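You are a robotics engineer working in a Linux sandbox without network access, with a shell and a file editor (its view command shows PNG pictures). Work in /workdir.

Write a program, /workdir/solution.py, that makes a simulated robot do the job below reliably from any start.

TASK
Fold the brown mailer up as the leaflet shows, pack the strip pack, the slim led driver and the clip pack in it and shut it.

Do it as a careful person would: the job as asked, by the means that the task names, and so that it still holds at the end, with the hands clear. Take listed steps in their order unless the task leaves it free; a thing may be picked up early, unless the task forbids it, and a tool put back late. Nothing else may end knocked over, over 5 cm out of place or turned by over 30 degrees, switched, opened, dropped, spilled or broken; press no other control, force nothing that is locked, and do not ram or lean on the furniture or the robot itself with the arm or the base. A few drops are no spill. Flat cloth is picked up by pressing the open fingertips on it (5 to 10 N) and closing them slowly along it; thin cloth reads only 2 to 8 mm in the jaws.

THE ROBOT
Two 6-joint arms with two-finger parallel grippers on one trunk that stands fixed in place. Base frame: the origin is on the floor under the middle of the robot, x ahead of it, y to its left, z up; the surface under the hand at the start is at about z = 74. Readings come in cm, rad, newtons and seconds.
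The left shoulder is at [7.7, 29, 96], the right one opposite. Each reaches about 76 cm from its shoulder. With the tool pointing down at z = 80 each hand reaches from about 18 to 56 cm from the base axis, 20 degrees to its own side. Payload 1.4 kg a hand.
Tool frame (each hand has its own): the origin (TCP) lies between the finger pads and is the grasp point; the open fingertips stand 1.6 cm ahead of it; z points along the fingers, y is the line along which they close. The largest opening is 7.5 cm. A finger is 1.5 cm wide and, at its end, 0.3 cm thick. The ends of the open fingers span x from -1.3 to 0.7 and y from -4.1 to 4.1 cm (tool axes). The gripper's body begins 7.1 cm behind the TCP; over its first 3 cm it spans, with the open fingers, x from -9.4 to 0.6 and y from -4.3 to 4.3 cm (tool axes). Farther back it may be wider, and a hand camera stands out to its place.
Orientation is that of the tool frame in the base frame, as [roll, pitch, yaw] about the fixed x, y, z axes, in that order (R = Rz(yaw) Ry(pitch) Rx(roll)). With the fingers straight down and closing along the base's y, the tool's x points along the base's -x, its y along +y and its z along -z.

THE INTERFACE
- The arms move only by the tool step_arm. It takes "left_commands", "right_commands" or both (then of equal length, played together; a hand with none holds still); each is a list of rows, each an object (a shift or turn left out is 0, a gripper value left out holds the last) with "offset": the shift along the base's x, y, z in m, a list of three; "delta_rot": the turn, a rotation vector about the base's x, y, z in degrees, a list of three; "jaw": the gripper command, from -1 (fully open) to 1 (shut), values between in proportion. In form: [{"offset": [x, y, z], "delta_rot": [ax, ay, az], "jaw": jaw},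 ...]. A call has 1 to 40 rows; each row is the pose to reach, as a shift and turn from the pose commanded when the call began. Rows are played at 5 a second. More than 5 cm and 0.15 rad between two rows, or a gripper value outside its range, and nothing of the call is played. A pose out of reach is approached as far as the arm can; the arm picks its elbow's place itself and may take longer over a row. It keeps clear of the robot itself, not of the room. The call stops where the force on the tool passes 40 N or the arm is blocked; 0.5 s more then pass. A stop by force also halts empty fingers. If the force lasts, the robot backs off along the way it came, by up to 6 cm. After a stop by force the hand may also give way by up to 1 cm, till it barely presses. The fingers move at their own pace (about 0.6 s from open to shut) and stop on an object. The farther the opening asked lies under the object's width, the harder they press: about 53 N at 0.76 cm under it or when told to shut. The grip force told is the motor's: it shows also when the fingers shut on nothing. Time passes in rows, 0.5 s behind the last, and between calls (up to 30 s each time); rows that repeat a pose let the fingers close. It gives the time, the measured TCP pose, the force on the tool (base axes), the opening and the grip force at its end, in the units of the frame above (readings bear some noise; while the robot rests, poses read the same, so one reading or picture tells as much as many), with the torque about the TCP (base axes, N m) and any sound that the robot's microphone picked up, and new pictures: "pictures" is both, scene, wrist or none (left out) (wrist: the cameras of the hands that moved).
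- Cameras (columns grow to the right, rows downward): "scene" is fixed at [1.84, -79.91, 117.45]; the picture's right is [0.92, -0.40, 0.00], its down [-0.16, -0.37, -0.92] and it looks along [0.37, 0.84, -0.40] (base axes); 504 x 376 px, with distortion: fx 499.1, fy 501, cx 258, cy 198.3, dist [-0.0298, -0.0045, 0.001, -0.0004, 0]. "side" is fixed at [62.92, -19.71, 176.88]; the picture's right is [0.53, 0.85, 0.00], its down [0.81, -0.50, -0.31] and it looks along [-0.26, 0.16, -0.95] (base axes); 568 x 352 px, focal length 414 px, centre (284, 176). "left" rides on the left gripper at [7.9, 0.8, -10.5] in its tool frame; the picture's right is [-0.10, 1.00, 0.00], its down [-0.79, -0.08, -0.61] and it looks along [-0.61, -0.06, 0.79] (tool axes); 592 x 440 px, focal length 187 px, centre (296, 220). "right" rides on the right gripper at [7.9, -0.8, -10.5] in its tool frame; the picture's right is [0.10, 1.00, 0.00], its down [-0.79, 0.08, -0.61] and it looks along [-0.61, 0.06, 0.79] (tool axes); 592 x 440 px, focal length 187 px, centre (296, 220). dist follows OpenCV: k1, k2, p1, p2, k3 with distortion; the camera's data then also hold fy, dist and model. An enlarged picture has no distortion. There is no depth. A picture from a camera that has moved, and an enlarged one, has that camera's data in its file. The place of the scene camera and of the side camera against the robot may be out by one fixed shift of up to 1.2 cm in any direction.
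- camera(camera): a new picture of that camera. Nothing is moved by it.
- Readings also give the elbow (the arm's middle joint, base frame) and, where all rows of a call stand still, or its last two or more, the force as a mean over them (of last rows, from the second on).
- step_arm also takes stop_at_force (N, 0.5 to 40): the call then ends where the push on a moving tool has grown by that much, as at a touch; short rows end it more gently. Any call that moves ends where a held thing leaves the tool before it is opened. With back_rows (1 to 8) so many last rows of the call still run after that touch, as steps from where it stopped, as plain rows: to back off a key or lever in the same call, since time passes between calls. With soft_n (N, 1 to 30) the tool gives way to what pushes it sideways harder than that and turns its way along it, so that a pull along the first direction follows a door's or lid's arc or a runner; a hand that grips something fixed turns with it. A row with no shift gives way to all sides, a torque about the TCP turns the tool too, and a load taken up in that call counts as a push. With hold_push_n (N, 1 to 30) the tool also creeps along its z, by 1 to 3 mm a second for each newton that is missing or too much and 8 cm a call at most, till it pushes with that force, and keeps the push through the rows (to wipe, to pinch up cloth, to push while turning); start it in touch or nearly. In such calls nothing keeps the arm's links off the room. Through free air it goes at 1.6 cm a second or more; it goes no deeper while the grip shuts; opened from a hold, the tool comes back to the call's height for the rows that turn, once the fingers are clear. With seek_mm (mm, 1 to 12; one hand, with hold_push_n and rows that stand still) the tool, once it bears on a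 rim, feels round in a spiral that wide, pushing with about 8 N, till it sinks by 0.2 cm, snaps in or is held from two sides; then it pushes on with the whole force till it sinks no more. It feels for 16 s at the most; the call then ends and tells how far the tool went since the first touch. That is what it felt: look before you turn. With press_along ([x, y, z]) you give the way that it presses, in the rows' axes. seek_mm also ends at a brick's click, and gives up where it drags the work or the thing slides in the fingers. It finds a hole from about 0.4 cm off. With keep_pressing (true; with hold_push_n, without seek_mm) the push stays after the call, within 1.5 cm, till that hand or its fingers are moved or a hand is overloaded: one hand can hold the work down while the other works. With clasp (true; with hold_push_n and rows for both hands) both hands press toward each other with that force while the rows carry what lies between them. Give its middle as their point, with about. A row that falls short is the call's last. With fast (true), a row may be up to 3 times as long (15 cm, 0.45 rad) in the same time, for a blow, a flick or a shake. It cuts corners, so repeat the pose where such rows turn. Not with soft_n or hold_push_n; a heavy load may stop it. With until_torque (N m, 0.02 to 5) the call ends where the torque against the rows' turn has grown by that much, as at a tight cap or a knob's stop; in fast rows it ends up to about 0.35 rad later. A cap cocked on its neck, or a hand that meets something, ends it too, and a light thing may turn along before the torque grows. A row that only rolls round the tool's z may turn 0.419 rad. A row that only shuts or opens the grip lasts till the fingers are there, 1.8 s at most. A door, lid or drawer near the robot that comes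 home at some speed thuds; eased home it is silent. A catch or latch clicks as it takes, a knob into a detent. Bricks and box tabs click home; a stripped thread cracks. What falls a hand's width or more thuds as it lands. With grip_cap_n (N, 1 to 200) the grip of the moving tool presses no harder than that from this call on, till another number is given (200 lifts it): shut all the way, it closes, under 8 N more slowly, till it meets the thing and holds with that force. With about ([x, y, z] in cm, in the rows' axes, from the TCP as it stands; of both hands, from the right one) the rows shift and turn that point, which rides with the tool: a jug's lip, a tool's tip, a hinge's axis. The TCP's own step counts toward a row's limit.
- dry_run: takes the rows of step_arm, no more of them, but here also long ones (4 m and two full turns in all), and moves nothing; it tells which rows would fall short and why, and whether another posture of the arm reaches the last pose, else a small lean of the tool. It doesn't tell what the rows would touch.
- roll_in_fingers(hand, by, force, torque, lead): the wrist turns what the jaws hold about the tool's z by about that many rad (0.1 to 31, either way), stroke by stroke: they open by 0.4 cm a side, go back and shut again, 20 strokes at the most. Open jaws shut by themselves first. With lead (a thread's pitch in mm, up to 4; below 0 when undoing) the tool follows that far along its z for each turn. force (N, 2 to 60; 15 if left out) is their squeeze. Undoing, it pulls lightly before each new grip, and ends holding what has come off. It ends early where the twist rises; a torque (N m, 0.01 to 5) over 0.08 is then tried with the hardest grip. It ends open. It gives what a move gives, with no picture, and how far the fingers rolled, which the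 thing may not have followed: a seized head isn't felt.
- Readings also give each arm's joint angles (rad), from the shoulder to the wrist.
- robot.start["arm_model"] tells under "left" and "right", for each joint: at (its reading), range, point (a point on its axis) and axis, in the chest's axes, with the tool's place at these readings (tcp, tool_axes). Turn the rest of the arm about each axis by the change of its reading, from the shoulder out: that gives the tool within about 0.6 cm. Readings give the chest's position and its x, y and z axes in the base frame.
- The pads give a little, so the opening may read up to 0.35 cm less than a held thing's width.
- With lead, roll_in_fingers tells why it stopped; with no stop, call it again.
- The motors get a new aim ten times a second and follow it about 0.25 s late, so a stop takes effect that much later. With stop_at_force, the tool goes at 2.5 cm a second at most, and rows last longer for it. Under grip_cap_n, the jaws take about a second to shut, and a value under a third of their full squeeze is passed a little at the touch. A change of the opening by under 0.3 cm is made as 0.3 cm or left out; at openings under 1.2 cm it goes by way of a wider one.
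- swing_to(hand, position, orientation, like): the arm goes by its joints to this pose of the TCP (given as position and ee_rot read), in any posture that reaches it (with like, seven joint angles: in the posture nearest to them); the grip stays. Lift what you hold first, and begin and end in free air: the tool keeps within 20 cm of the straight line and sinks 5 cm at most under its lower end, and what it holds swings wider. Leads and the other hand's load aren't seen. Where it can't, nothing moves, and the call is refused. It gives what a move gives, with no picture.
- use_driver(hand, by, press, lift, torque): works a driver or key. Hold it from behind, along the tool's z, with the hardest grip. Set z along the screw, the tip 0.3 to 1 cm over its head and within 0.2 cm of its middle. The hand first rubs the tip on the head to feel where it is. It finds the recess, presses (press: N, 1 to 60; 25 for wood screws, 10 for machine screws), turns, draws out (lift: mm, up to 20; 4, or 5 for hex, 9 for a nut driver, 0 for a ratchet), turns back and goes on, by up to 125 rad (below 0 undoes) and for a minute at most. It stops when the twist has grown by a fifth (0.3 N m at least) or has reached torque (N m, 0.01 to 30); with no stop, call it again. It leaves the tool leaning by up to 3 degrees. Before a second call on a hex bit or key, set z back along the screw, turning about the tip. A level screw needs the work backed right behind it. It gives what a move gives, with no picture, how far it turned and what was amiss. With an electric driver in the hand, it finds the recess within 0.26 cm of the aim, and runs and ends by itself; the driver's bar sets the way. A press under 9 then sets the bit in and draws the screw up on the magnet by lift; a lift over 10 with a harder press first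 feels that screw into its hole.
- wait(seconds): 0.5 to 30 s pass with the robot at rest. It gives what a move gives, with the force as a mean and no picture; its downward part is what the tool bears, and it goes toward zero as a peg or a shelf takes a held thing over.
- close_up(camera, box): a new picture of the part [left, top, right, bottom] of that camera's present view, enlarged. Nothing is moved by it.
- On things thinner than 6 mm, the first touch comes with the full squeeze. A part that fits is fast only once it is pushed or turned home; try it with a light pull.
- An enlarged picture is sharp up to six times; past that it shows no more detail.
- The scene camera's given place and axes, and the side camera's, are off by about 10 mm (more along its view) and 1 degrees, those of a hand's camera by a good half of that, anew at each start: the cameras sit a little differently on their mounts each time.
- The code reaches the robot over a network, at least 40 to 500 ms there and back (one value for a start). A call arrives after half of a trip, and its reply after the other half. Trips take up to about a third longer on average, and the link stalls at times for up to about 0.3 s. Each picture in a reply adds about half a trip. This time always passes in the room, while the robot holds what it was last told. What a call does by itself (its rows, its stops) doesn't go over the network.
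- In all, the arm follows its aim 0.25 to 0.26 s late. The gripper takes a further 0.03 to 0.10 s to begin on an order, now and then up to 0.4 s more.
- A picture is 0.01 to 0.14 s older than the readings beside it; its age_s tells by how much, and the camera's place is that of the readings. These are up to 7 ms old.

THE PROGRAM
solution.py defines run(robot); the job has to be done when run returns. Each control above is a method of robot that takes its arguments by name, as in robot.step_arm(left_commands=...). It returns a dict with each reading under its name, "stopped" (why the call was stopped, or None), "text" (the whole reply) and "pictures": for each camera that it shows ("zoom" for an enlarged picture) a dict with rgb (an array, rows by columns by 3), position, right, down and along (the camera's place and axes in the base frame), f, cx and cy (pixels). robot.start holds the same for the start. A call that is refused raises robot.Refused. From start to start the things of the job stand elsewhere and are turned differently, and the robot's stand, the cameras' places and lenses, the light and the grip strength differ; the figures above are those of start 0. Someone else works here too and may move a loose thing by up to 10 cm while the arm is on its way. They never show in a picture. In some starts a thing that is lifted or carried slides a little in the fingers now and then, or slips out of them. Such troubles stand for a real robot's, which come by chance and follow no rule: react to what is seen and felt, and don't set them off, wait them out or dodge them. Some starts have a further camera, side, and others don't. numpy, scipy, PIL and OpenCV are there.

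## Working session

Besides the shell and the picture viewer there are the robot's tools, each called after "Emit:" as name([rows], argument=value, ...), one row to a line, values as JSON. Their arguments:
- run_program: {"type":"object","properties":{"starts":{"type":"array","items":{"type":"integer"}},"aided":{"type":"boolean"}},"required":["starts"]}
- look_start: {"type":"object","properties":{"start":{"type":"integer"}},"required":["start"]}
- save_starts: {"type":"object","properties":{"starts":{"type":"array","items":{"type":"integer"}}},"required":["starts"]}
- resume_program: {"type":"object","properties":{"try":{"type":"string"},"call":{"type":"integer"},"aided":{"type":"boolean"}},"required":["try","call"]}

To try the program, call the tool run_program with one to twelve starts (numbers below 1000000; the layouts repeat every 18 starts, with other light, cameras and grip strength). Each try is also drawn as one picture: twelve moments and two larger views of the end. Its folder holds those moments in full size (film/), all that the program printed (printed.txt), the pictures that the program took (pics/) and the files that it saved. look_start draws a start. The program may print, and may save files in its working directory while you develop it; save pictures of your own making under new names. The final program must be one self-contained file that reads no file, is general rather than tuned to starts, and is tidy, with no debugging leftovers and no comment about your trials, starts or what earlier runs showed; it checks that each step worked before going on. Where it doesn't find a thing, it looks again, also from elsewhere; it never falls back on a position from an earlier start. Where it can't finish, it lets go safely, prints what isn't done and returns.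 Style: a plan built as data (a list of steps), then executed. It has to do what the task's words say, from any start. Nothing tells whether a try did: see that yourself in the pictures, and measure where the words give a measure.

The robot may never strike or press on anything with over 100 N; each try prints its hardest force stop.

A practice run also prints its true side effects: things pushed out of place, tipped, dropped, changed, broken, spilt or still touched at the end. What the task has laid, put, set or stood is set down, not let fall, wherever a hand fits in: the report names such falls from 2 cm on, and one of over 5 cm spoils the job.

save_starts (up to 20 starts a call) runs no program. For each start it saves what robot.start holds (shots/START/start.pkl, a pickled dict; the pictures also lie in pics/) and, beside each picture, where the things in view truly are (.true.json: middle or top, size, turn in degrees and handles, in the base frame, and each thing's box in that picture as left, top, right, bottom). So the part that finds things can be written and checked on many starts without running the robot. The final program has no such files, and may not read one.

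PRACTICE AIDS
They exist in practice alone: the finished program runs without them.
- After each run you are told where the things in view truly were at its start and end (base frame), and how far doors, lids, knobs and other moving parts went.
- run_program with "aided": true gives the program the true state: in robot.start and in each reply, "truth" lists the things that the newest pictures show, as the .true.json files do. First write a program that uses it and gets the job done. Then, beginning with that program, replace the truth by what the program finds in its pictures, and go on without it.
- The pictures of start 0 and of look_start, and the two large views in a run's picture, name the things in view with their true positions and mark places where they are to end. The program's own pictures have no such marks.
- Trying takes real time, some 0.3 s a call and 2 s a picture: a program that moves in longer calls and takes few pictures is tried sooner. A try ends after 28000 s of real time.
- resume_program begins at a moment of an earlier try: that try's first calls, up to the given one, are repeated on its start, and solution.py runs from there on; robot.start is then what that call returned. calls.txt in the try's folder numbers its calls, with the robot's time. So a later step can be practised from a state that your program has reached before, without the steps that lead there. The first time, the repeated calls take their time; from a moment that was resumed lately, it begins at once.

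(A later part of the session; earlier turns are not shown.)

```bash
cd /workdir && ls && wc -l src/*.py
```

```text
L
P
S
TR
build.py
dev
pics
runs
shots
solution.py
src
start0
states
states2
sub.py
tmp
  215 src/a_geometry.py
   59 src/b_mailer.py
  278 src/c_vision.py
  165 src/d_job.py
   68 src/d_setup.py
  153 src/e_poses.py
  315 src/f_fold.py
  199 src/g_pack.py
   97 src/h_shut.py
   40 src/i_plan.py
 1589 total
```

```bash
cd /workdir && cat src/a_geometry.py src/b_mailer.py
```

```text
"""Folds a roll-end mailer from its flat blank, packs three things in it and shuts it.

Lengths are in cm and angles in degrees, joint angles and rotation vectors in rad. A pose is a
4 x 4 matrix. The mailer's frame lies on the table under the middle of its floor, with u toward
the lid, v to the left and z up. Poses and forces of the hands are written in that frame as for
the left hand, and are mirrored for the right one.
"""
import re
from itertools import islice

import cv2
import numpy as np
from scipy.optimize import least_squares
from scipy.spatial.transform import Rotation

TABLE = 74.0
TRUNK = np.array([14, 41, 86])  # the front upper corner of the slab that bears the arms
SIDE = {'left': 1, 'right': -1}
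OTHER = {'left': 'right', 'right': 'left'}
U, V, UP = np.eye(3)


class Trouble(Exception):
    """A step did not work."""


# ---------------------------------------------------------------------------------- geometry

def sin(degrees):
    return np.sin(np.radians(degrees))


def cos(degrees):
    return np.cos(np.radians(degrees))


def unit(vector):
    return np.asarray(vector, float) / np.linalg.norm(vector)


def rotation(vector):
    return cv2.Rodrigues(np.asarray(vector, float))[0]


def rotation_vector(matrix):
    return Rotation.from_matrix(matrix).as_rotvec()


def pose(position=(0, 0, 0), axes=np.eye(3)):
    result = np.eye(4)
    result[:3, :3], result[:3, 3] = axes, position
    return result


def inverse(frame):
    return pose(-frame[:3, :3].T @ frame[:3, 3], frame[:3, :3].T)


def apply(frame, points):
    return np.asarray(points, float) @ frame[:3, :3].T + frame[:3, 3]


def hinge(point, axis, degrees):
    turn = rotation(np.radians(degrees) * np.asarray(axis, float))
    return pose(point - turn @ point, turn)


def twist(six):
    return pose(six[:3], rotation(six[3:6]))


def flat(x, y, yaw, z=TABLE):
    return pose([x, y, z], rotation(np.radians(yaw) * UP))


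def yaw_of(frame):
    return np.degrees(np.arctan2(frame[1, 0], frame[0, 0]))


def shifted(frame, shift):
    return pose(frame[:3, 3] + shift, frame[:3, :3])


def backed(frame, distance):
    """The pose that lies back along the fingers."""
    return frame @ pose([0, 0, -distance])


def blend(first, last, share):
    turn = rotation(share * rotation_vector(last[:3, :3] @ first[:3, :3].T))
    return pose(first[:3, 3] + share * (last[:3, 3] - first[:3, 3]), turn @ first[:3, :3])


def mirrored(hand, frame):
    mirror = np.diag([1, SIDE[hand], 1, 1])
    return mirror @ frame @ mirror


def heading(azimuth):
    return np.array([cos(azimuth), sin(azimuth), 0])


def lean(azimuth, tilt):
    """The direction that is tilted from straight down toward an azimuth."""
    return sin(tilt) * heading(azimuth) - cos(tilt) * UP


FINGER_END = (0.08, 0, 1.6)
TCP = (0, 0, 0)
# The outer corners of a hand's camera, of its fingers' rail and of its wrist.
HULL = np.array([(x, sign * y, z) for sign in (-1, 1) for x, y, z in (
    (9.6, 2, -13.3), (9.6, 2, -10.6), (-9.4, 4.4, -6.4), (0.6, 4.4, -6.4), (-8, 4, -19), (-0.8, 4, -19))])


def tool(point, along, camera_side, part=FINGER_END):
    """The tool pose that has the given part of the tool at the point."""
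    z = unit(along)
    x = unit(camera_side - (camera_side @ z) * z)
    axes = np.stack([x, np.cross(z, x), z], 1)
    return pose(point - axes @ part, axes)


# -------------------------------------------------------------------------------------- arms

class Arm:
    """An arm's kinematics, with the errors that set its true poses apart from its readings."""

    LOW = np.array([-2.583, -1.535, 0.035, -1.535, 0.035, -2.059])
    HIGH = np.array([3.019, 2.059, 3.054, 1.535, 3.106, 2.059])
    SQUARE = np.array([0, 0, np.pi / 2, 0, np.pi / 2, 0])
    STIFFNESS = np.array([33000, 34000, 32000, 1500, 1400, 1050])  # N cm per rad
    # Spread of the errors: the arm's foot (6), its joints (6), its camera's mount (6).
    SPREAD = np.r_[1.5, 1, 0.6, [0.012] * 3, [0.015] * 3, [0.06] * 3, 0.6, 0.6, 0.9, [0.012] * 3]

    def __init__(self, hand, mount):
        self.sign = sign = SIDE[hand]
        self.points = np.array([[x, 30 * sign, z] for x, z in (
            (6, 92), (8, 96), (8, 122.4), (32.5, 128.4), (39.9, 128.4), (43.43, 128.4))])
        self.axes = np.array([-sign * UP, V, V, V, sign * UP, -sign * U])
        self.stretched = tool([56.53, 30 * sign, 124], U, -UP, TCP)
        self.given_mount = mount
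        self.set_errors(np.zeros(18))

    def set_errors(self, errors):
        self.errors = errors
        self.foot = pose(self.points[0]) @ twist(errors[:6]) @ pose(-self.points[0])
        self.mount = self.given_mount @ twist(errors[12:])

    def chain(self, joints):
        """The tool pose, and each joint's point and axis."""
        frame, points, axes = np.eye(4), [], []
        for point, axis, turn in zip(self.points, self.axes, joints - self.SQUARE):
            points.append(apply(frame, point))
            axes.append(frame[:3, :3] @ axis)
            frame = frame @ hinge(point, axis, np.degrees(turn))
        return frame @ self.stretched, np.array(points), np.array(axes)

    def joints(self, frame):
        """The joint angles for a tool pose, whatever their range."""
        x, z = frame[:3, 0], frame[:3, 2]
        wrist = frame[:3, 3] - 16.63 * z - 4.4 * x - [6, 30 * self.sign, 96]
        azimuth = np.arctan2(wrist[1], wrist[0])
        out = heading(np.degrees(azimuth))
        yaw = np.arcsin(np.clip(z @ np.cross(UP, out), -1, 1))
        pitch = (np.arctan2(-z[2], z @ out) + 1.5) % (2 * np.pi) - 1.5
        reach, height = wrist @ out - 2 - 7.4 * np.cos(pitch), wrist[2] + 7.4 * np.sin(pitch)
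        upper, fore, span = 26.4, np.hypot(24.5, 6), np.hypot(reach, height)
        if not 3 < span < upper + fore:
            raise Trouble('a place is out of reach')
        shoulder = np.arctan2(reach, height) - np.arccos(
            (upper ** 2 + span ** 2 - fore ** 2) / (2 * upper * span))
        elbow = np.pi + np.arctan2(6, 24.5) - np.arccos(
            (upper ** 2 + fore ** 2 - span ** 2) / (2 * upper * fore))
        unrolled = -np.sin(pitch) * out - np.cos(pitch) * UP
        roll = np.arctan2(np.cross(unrolled, x) @ z, unrolled @ x)
        return np.array([-self.sign * azimuth, shoulder, elbow, pitch - shoulder - elbow + np.pi / 2,
                         np.pi / 2 + self.sign * yaw, -self.sign * roll])

    def true_at(self, joints):
        return self.foot @ self.chain(joints + self.errors[6:12])[0]

    def true(self, read):
        return self.true_at(self.joints(read))

    def joints_for(self, true):
        return self.joints(inverse(self.foot) @ true) - self.errors[6:12]

    def told(self, true):
        return self.chain(self.joints_for(true))[0]

    def margin(self, true):
        """How far a pose keeps the joints from their ends and the hand from the trunk; below 0 it is out of reach."""
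        try:
            joints = self.joints_for(true)
        except Trouble:
            return -1.0
        off_trunk = np.linalg.norm(np.maximum(np.abs(apply(true, HULL)) - TRUNK, 0), axis=1).min()
        return min(*(joints - self.LOW), *(self.HIGH - joints), (off_trunk - 1) / 10)

    def sprung(self, frame, force, part):
        """The aim at which the soft joints make a part of the tool exert a force at this pose."""
        joints = self.joints(frame)
        _, points, axes = self.chain(joints)
        torques = np.cross(axes, apply(frame, part) - points) @ force
        return self.chain(joints + torques / self.STIFFNESS)[0]

    def between(self, first, last, share):
        """A pose on the straight way; wide turns follow the joints so as to stay in their range."""
        result = blend(first, last, share)
        if np.linalg.norm(rotation_vector(last[:3, :3] @ first[:3, :3].T)) > 0.5:
            joints = (1 - share) * self.joints(first) + share * self.joints(last)
            result[:3, :3] = self.chain(joints)[0][:3, :3]
        return result


# ------------------------------------------------------------------------------- the mailer

CARD = 0.27  # thickness
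BASE_U, BASE_V = 5.9, 9.84  # creases around the floor
EAR_V, WING_V = 9.49, 8.7
LID_U, TUCK_U = 12.66, 24.15
TOP_V, INNER_V = 16.53, 17.21


def cut_blank():
    """For each panel: its parent, a point and the axis of its crease, and its outline when flat."""
    def symmetric(half):
        return half + [(u, -v) for u, v in half[::-1]]

    ear = [(6.3, EAR_V), (6.3, 14.7), (6.65, 15.05), (10.9, 15.05), (12.25, 12.6), (12.45, EAR_V)]
    panels = {
        'base': (None, BASE_U * U, V, symmetric([(BASE_U, BASE_V), (-BASE_U, BASE_V)])),
        'front': ('base', -BASE_U * U, V, symmetric(
            [(-11.6, 0.01), (-11.73, 0.5), (-12.1, 0.9), (-12.65, 1.05), (-12.65, 9.6), (-BASE_U, 9.6)])),
        'back': ('base', BASE_U * U, -V, symmetric([(12.7, 9.6), (BASE_U, 9.6)])),
        'lid': ('back', LID_U * U, -V, symmetric([(24.2, 8.8), (LID_U, 8.8)])),
        'tuck': ('lid', TUCK_U * U, -V, symmetric(
            [(30.3, 6.1), (30.13, 6.95), (29.65, 7.65), (28.95, 8.13), (28.1, 8.3), (TUCK_U, 8.3)])),
    }
    for hand, sign in SIDE.items():
        for name, parent, crease, outline in (
                ('front ear', 'front', EAR_V, [(-u, v) for u, v in ear]),
                ('back ear', 'back', EAR_V, ear),
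                ('wing', 'lid', WING_V, [(13.05, WING_V), (13.15, 9.7), (13.55, 10.7), (14.2, 11.65),
                                         (15.15, 12.65), (16.4, 13.6), (17.9, 14.55), (21.55, 14.55),
                                         (23.55, WING_V)]),
                ('outer', 'base', BASE_V, [(6.08, BASE_V), (6.08, 16.62), (-6.08, 16.62), (-6.08, BASE_V)]),
                ('top', hand + ' outer', TOP_V, [(5.68, TOP_V), (5.66, INNER_V), (-5.66, INNER_V), (-5.68, TOP_V)]),
                ('inner', hand + ' top', INNER_V, [(5.66, INNER_V), (5.33, 23.83), (-5.33, 23.83), (-5.66, INNER_V)])):
            panels[f'{hand} {name}'] = (parent, sign * crease * V, sign * U, [(u, sign * v) for u, v in outline])
    return {name: (*rest, np.array(outline)) for name, (*rest, outline) in panels.items()}


PANELS = cut_blank()


def panel(name, angles):
    """The pose of a panel's middle plane. The angle 'base' tips the floor up about the back crease."""
    if name is None:
        return pose(CARD / 2 * UP)
    parent, point, axis, _ = PANELS[name]
    return panel(parent, angles) @ hinge(point, axis, angles.get(name, 0))


def spring_back(most):
    """The angle at which a crease comes to rest after it was bent so far."""
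    return 0.58 * most - 8


def crease_force(angle, length, lever):
    """The force that bends a crease further."""
    return 0.047 * length * (0.42 * angle + 27) / lever
```

```bash
cd /workdir && cat src/c_vision.py
```

```text
# ----------------------------------------------------------------------------------- seeing

CARD_HUE = 0.24
FINGER_CORNER = (0.42, 0.16, 1.6)  # the corner of a fingertip that the hand's camera sees foremost


class View:
    """A picture of a hand's camera, with its colours balanced on the grey gripper."""

    def __init__(self, picture):
        left, _, right = np.linalg.svd(np.stack([picture['right'], picture['down'], picture['along']], 1))
        self.pose = pose(picture['position'], left @ right)
        self.focus, self.centre = picture['f'], np.array([picture['cx'], picture['cy']]) - 0.5
        rgb = picture['rgb'].astype(np.float32)
        column = int(self.centre[0])
        grey = rgb[-35:, column - 25:column + 25].mean((0, 1))
        self.rgb = rgb * (grey.mean() / grey)
        self.light = self.rgb.mean(2)
        self.warmth = self.rgb[..., 0] - self.rgb[..., 2]
        self.hue = self.warmth / (self.light + 8)
        self.gripper = np.zeros_like(self.light)

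    def pixels(self, points, camera=None):
        seen = apply(inverse(self.pose if camera is None else camera), points)
        return self.focus * seen[..., :2] / np.maximum(seen[..., 2:], 0.5) + self.centre

    def on_level(self, pixels, height):
        rays = np.c_[(pixels - self.centre) / self.focus, np.ones(len(pixels))] @ self.pose[:3, :3].T
        return self.pose[:3, 3] + rays * ((height - self.pose[2, 3]) / np.minimum(rays[:, 2:], -0.05))

    def mark_gripper(self, hand_pose, width):
        """Notes which pixels the hand itself covers."""
        parts = [[(x, y, z) for x in (-9.6, 0.9) for y in (-4.7, 4.7) for z in (-6.2, -13)]]
        for sign in (-1, 1):
            parts.append([(x, sign * (width / 2 + y), z) for x, thick, z in (
                (-0.6, 0.4, 1.8), (0.8, 0.4, 1.8), (-9.6, 2.7, -5), (0.8, 2.7, -5), (0.8, 2.7, -6.6))
                for y in (-0.1, thick)])
        for part in parts:
            corners = self.pixels(apply(hand_pose, part)).round().astype(np.int32)
            cv2.fillConvexPoly(self.gripper, cv2.convexHull(corners), 1)


def sample(image, pixels):
    """An image's values at a table of pixel positions; not a number outside of it."""
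    pixels = pixels.astype(np.float32)
    return cv2.remap(image, pixels[..., 0], pixels[..., 1], cv2.INTER_LINEAR, borderValue=np.nan)


def draw_blank():
    """A map of the flat blank at 10 cells a cm: the number of the panel, or -1."""
    chart = np.full((700, 700), -1, np.int32)
    for number, (*_, outline) in enumerate(PANELS.values()):
        cv2.fillPoly(chart, [(outline[:, ::-1] * 10 + 350).round().astype(np.int32)], number)
    return chart


def trace_outlines():
    """Points half a cm apart round each panel: the panel's number, the point, the way out."""
    rows = []
    for number, (*_, outline) in enumerate(PANELS.values()):
        sense = np.sign(cv2.contourArea(outline.astype(np.float32), True))
        for start, end in zip(outline, np.roll(outline, -1, 0)):
            count, along = round(2 * np.linalg.norm(end - start)), unit(end - start)
            rows += [[number, *(start + (end - start) * (k + 0.5) / count), 0, sense * along[1], -sense * along[0], 0]
                     for k in range(count)]
    rows = np.array(rows)
    return rows[:, 0].astype(int), rows[:, 1:4], rows[:, 4:]


BLANK = draw_blank()
EDGE_PANEL, EDGE_POINT, EDGE_OUT = trace_outlines()
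# For each crease, the edge points that turn with it.
TURNS_WITH = {name: EDGE_PANEL == number for number, name in enumerate(PANELS)}
for _name in reversed(PANELS):
    if PANELS[_name][0]:
        TURNS_WITH[PANELS[_name][0]] = TURNS_WITH[PANELS[_name][0]] | TURNS_WITH[_name]


def panel_at(points):
    cells = np.clip(np.round(points[..., :2] * 10 + 350), 0, 699).astype(int)
    return BLANK[cells[..., 0], cells[..., 1]]


def first_hit(frames, eye, points):
    """Where the rays from the eye first meet a panel, as a share of the way to their points."""
    start = np.einsum('pij,pi->pj', frames[:, :3, :3], eye - frames[:, :3, 3])[:, None]
    rays = (points - eye) @ frames[:, :3, :3]
    share = -start[..., 2] / np.where(np.abs(rays[..., 2]) < 1e-6, 1e-6, rays[..., 2])
    hit = (share > 0) & (panel_at(start + share[..., None] * rays) == np.arange(len(frames))[:, None])
    return np.where(hit, share, np.inf).min(0)


class Contour:
    """The edges of the mailer that a camera should see against the room."""

    def __init__(self, view, camera, frames):
        eye, axes = camera[:3, 3], frames[EDGE_PANEL, :3, :3]
        points = np.einsum('nij,nj->ni', axes, EDGE_POINT) + frames[EDGE_PANEL, :3, 3]
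        out, normal = np.einsum('nij,nj->ni', axes, EDGE_OUT), axes[..., 2]
        distance = np.linalg.norm(eye - points, axis=1)
        facing = np.sum((eye - points) * normal, 1) / distance
        across = np.cross(points - eye, np.cross(normal, out))
        across *= (np.sign(np.sum(across * out, 1)) / np.linalg.norm(across, axis=1))[:, None]
        seen = (np.abs(facing) > 0.15) & (apply(inverse(camera), points)[:, 2] > 2)
        seen &= first_hit(frames, eye, points - 0.2 * out) > 0.99
        for gap in (0.3, 0.7):
            seen &= np.isinf(first_hit(frames, eye, points + gap * across))
        points = points + CARD / 2 * np.sign(facing)[:, None] * normal
        pixels = view.pixels(points, camera)
        seen &= sample(view.gripper, pixels[None])[0] == 0
        self.index, self.points, self.pixels = np.nonzero(seen)[0], points[seen], pixels[seen]
        along = view.pixels(self.points + 0.01 * np.cross(normal, out)[seen], camera) - self.pixels
        self.normals = along[:, ::-1] * [1, -1] / np.linalg.norm(along, axis=1, keepdims=True)
        outward = view.pixels(self.points + 0.01 * across[seen], camera) - self.pixels
        self.normals *= np.sign(np.sum(outward * self.normals, 1))[:, None]
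        # How many pixels an edge moves outward for each cm that its point moves.
        slope = -np.sum(self.normals * (self.pixels - view.centre), 1)
        depth = apply(inverse(camera), self.points)[:, 2:]
        self.gradient = np.c_[view.focus * self.normals, slope] / depth @ camera[:3, :3].T

    def turning(self, point, axis):
        return np.sum(self.gradient * np.cross(axis, self.points - point), 1)

    def search(self, view, reach):
        """How far outward the card ends in the picture at each point; not a number where it doesn't."""
        steps = np.arange(-np.ceil(reach.max()) - 3, np.ceil(reach.max()) + 3.1, 0.5)
        line = self.pixels[:, None] + steps[:, None] * self.normals[:, None]
        warmth, light, hue, gripper = (sample(image, line) for image in (view.warmth, view.light, view.hue, view.gripper))
        inner, outer, steps = np.s_[:, :-12], np.s_[:, 12:], steps[6:-6]
        fits = (hue[inner] > CARD_HUE) & (hue[outer] < hue[inner] - 0.17) & (light[outer] > 0.4 * light[inner])
        fits &= (gripper[outer] == 0) & (np.abs(steps) <= reach[:, None])
        drop = np.nan_to_num(warmth[:, 4:-8] - warmth[:, 8:-4])
        best = np.clip((fits * drop * np.exp(-0.5 * (steps / reach[:, None]) ** 2)).argmax(1), 1, len(steps) - 2)
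        before, peak, after = (drop[np.arange(len(best)), best + k] for k in (-1, 0, 1))
        fine = np.clip(0.5 * (before - after) / np.minimum(before - 2 * peak + after, -1e-6), -0.5, 0.5)
        return np.where(fits[np.arange(len(best)), best] & (peak > 7), steps[best] + fine / 2, np.nan)


class Fit:
    """The mailer's place and angles, and the cameras' poses, that bring its edges onto the pictures'."""

    def __init__(self, views, place, angles, doubts, shift, camera_doubt=(0.1, 0.004)):
        self.views, self.start = views, (place, angles)
        self.spread = np.r_[shift, shift, 3 * shift, [doubts.get(name, 0.3 if name == 'base' else 1) for name in PANELS],
                            np.tile(np.repeat(camera_doubt, 3), len(views))]
        self.set_state(np.zeros(len(self.spread)))
        for narrowing in (1, 1, 0.6, 0.4, 0.25, 0.15, 0.08, 0.04, 0):
            self.improve(narrowing)

    def set_state(self, state):
        self.state = state
        self.place = self.start[0] @ flat(*state[:3], 0)
        self.angles = {name: self.start[1][name] + change for name, change in zip(PANELS, state[3:])}
        self.cameras = [view.pose @ twist(six) for view, six in zip(self.views, state[3 + len(PANELS):].reshape(-1, 6))]

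    def improve(self, narrowing):
        frames = np.array([self.place @ panel(name, self.angles) for name in PANELS])
        slopes, misses, reaches, self.contours = [np.zeros((0, len(self.state)))], [[]], [[]], []
        for number, (view, camera) in enumerate(zip(self.views, self.cameras)):
            contour = Contour(view, camera, frames)
            if not len(contour.index):
                continue
            slope = np.zeros((len(contour.index), len(self.state)))
            slope[:, :2] = contour.gradient @ self.start[0][:3, :2]
            slope[:, 2] = contour.turning(self.place[:3, 3], np.radians(UP))
            for column, (name, (_, point, axis, _)), frame in zip(slope.T[3:], PANELS.items(), frames):
                column[:] = TURNS_WITH[name][contour.index] * contour.turning(
                    apply(frame, point), np.radians(frame[:3, :3] @ axis))
            first = 3 + len(PANELS) + 6 * number
            slope[:, first:first + 3] = -contour.gradient @ camera[:3, :3]
            slope[:, first + 3:first + 6] = -np.transpose([contour.turning(camera[:3, 3], axis) for axis in camera[:3, :3].T])
            reach = np.clip(2.5 * narrowing * np.linalg.norm(slope * self.spread, axis=1), 3, 45)
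            contour.miss = contour.search(view, reach)
            found = np.isfinite(contour.miss)
            slopes.append(slope[found]), misses.append(contour.miss[found]), reaches.append(reach[found])
            self.contours.append(contour)
        slope, miss, reach = np.concatenate(slopes), np.concatenate(misses), np.concatenate(reaches)
        change = np.zeros(len(self.state))
        for _ in range(4):
            weight = 1 / (1 + (5 * (miss - slope @ change) / reach) ** 2) / (reach / 3) ** 2
            self.information = slope.T @ (slope * weight[:, None]) + np.diag(self.spread ** -2)
            change = np.linalg.solve(self.information, slope.T @ (weight * miss) - self.state / self.spread ** 2)
        self.set_state(self.state + change)
        self.matches = int(np.sum(np.abs(miss - slope @ change) < 1.2))
        self.support = self.matches / max(1, sum(len(contour.index) for contour in self.contours))


def fit_mailer(views, place, angles, doubts, shift):
    fit = Fit(views, place, angles, doubts, shift)
    return fit.place, {**angles, **{name: fit.angles[name] for name in doubts}}


def find_blank(views):
    """The rough place of the flat blank, and how well it matches."""
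    grid = np.stack(np.meshgrid(np.arange(-20, 100.0), np.arange(-70, 70.0), [TABLE], indexing='ij'), -1)[:, :, 0]
    chart = 0
    for view in views:
        pixels = view.pixels(grid)
        known = (sample(view.gripper, pixels) == 0) & (apply(inverse(view.pose), grid)[..., 2] > 2)
        chart = chart + known * np.where(sample(view.hue, pixels) > CARD_HUE, 1, -1).astype(np.float32)
    cells = np.stack(np.meshgrid(np.arange(-36, 37), np.arange(-36, 37), [0], indexing='ij'), -1)[:, :, 0]
    best = (-np.inf,)
    for yaw in range(-180, 180, 3):
        shape = (panel_at(apply(flat(0, 0, -yaw), cells)) >= 0).astype(np.float32)
        template = 2 * shape - cv2.dilate(shape, np.ones((9, 9)))
        _, score, _, (column, row) = cv2.minMaxLoc(cv2.matchTemplate(chart, template, cv2.TM_CCORR))
        best = max(best, (score / np.abs(template).sum() / len(views), *grid[row + 36, column + 36, :2], yaw))
    return flat(*best[1:]), best[0]


def find_fingertips(view, hand_pose, width):
    """The pixels of both fingertips, or None if they don't stand out."""
    found = []
    for sign in (-1, 1):
        corner = np.add(FINGER_CORNER, width / 2 * V) * [1, sign, 1]
        tip, root = view.pixels(apply(hand_pose, [corner, corner + [0, 0.2 * sign, -2.5]]))
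        along = (root - tip) / 100
        across = along[::-1] * [-1, 1]
        patch = tip + np.arange(-110, 176)[:, None, None] * along + np.arange(-110, 110)[:, None] * across
        image = sample(view.light, patch)
        dark, light = np.percentile(image[-48:], 8), np.median(image[:95])
        if not light > 1.6 * dark + 10:
            return None
        _, labels = cv2.connectedComponents((image < (dark + light) / 2).astype(np.uint8))
        rows, columns = np.nonzero(labels == np.bincount(labels[-1][labels[-1] > 0], minlength=1).argmax())
        near = (rows > rows.min() + 4) & (rows < rows.min() + 12)
        if rows.min() == 0 or not near.any():
            return None
        found.append(patch[rows.min(), round(columns[near].mean())])
    return np.array(found)


# Length, width, height; and which colour channel stands out on each.
THINGS = {'strip pack': ((12.2, 3.2, 1.6), 2), 'slim led driver': ((8.8, 3.8, 1.8), 1), 'clip pack': ((5.6, 4.2, 1.7), 0)}


def corners_of(name, levels=(0, 1)):
    return np.array([(x, y, z) for x in (-0.5, 0.5) for y in (-0.5, 0.5) for z in levels]) * THINGS[name][0]


def find_thing(view, name, level=TABLE):
    """The pose of the middle of a thing's underside, or None if it isn't wholly in view."""
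    size, channel = THINGS[name]
    rgb = cv2.GaussianBlur(view.rgb, (0, 0), 0.6)
    lead = (rgb[..., channel] - np.delete(rgb, channel, 2).max(2)) / (view.light + 15)
    coloured = lead > (0.4, 0.12, 0.17)[channel]
    ground = cv2.medianBlur(np.clip(view.light, 0, 255).astype(np.uint8), 151)
    white = (view.light > 0.5 * (ground + np.minimum(1.9 * ground, 250))) & (view.hue < CARD_HUE)
    count, labels = cv2.connectedComponents((coloured | white).astype(np.uint8))
    # The driver's sides look like the table, so that only its top counts.
    corners = corners_of(name, (1,) if channel == 1 else (0, 1))
    ways = np.array([heading(azimuth)[:2] for azimuth in range(0, 360, 15)])
    best, least = None, 0.22
    for label in np.nonzero(np.bincount(labels[coloured], minlength=count) > 12)[0]:
        pixels = np.argwhere(labels == label)[:, ::-1].astype(float)
        top = view.on_level(pixels, level + size[2])
        middle, sides, yaw = cv2.minAreaRect(top[:, :2].astype(np.float32))
        if not (0.7 < max(sides) / size[0] < 1.7 and 0.7 < min(sides) / size[1] < 2.2):
            continue
        extent = (pixels @ ways.T).max(0) + 0.3
        scale = np.linalg.norm(top.mean(0) - view.pose[:3, 3]) / view.focus
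        for turn in (0, 90):
            fit = least_squares(lambda at: (view.pixels(apply(flat(*at, level), corners)) @ ways.T).max(0) - extent,
                                [*middle, yaw + turn], x_scale=[1, 1, 10], loss='soft_l1')
            miss = scale * np.sqrt(np.mean(fit.fun ** 2))
            if miss < least:
                best, least = flat(*fit.x, level), miss
    return best


def is_bare_table(view, points):
    pixels = view.pixels(points)[None]
    light, colour = sample(view.light, pixels)[0], np.ptp(sample(view.rgb, pixels)[0], axis=1)
    usual = np.median(light)
    bare = (np.abs(light - usual) < 0.3 * usual) & (colour < 0.2 * usual) & (sample(view.gripper, pixels)[0] == 0)
    return bare.mean() > 0.99
```

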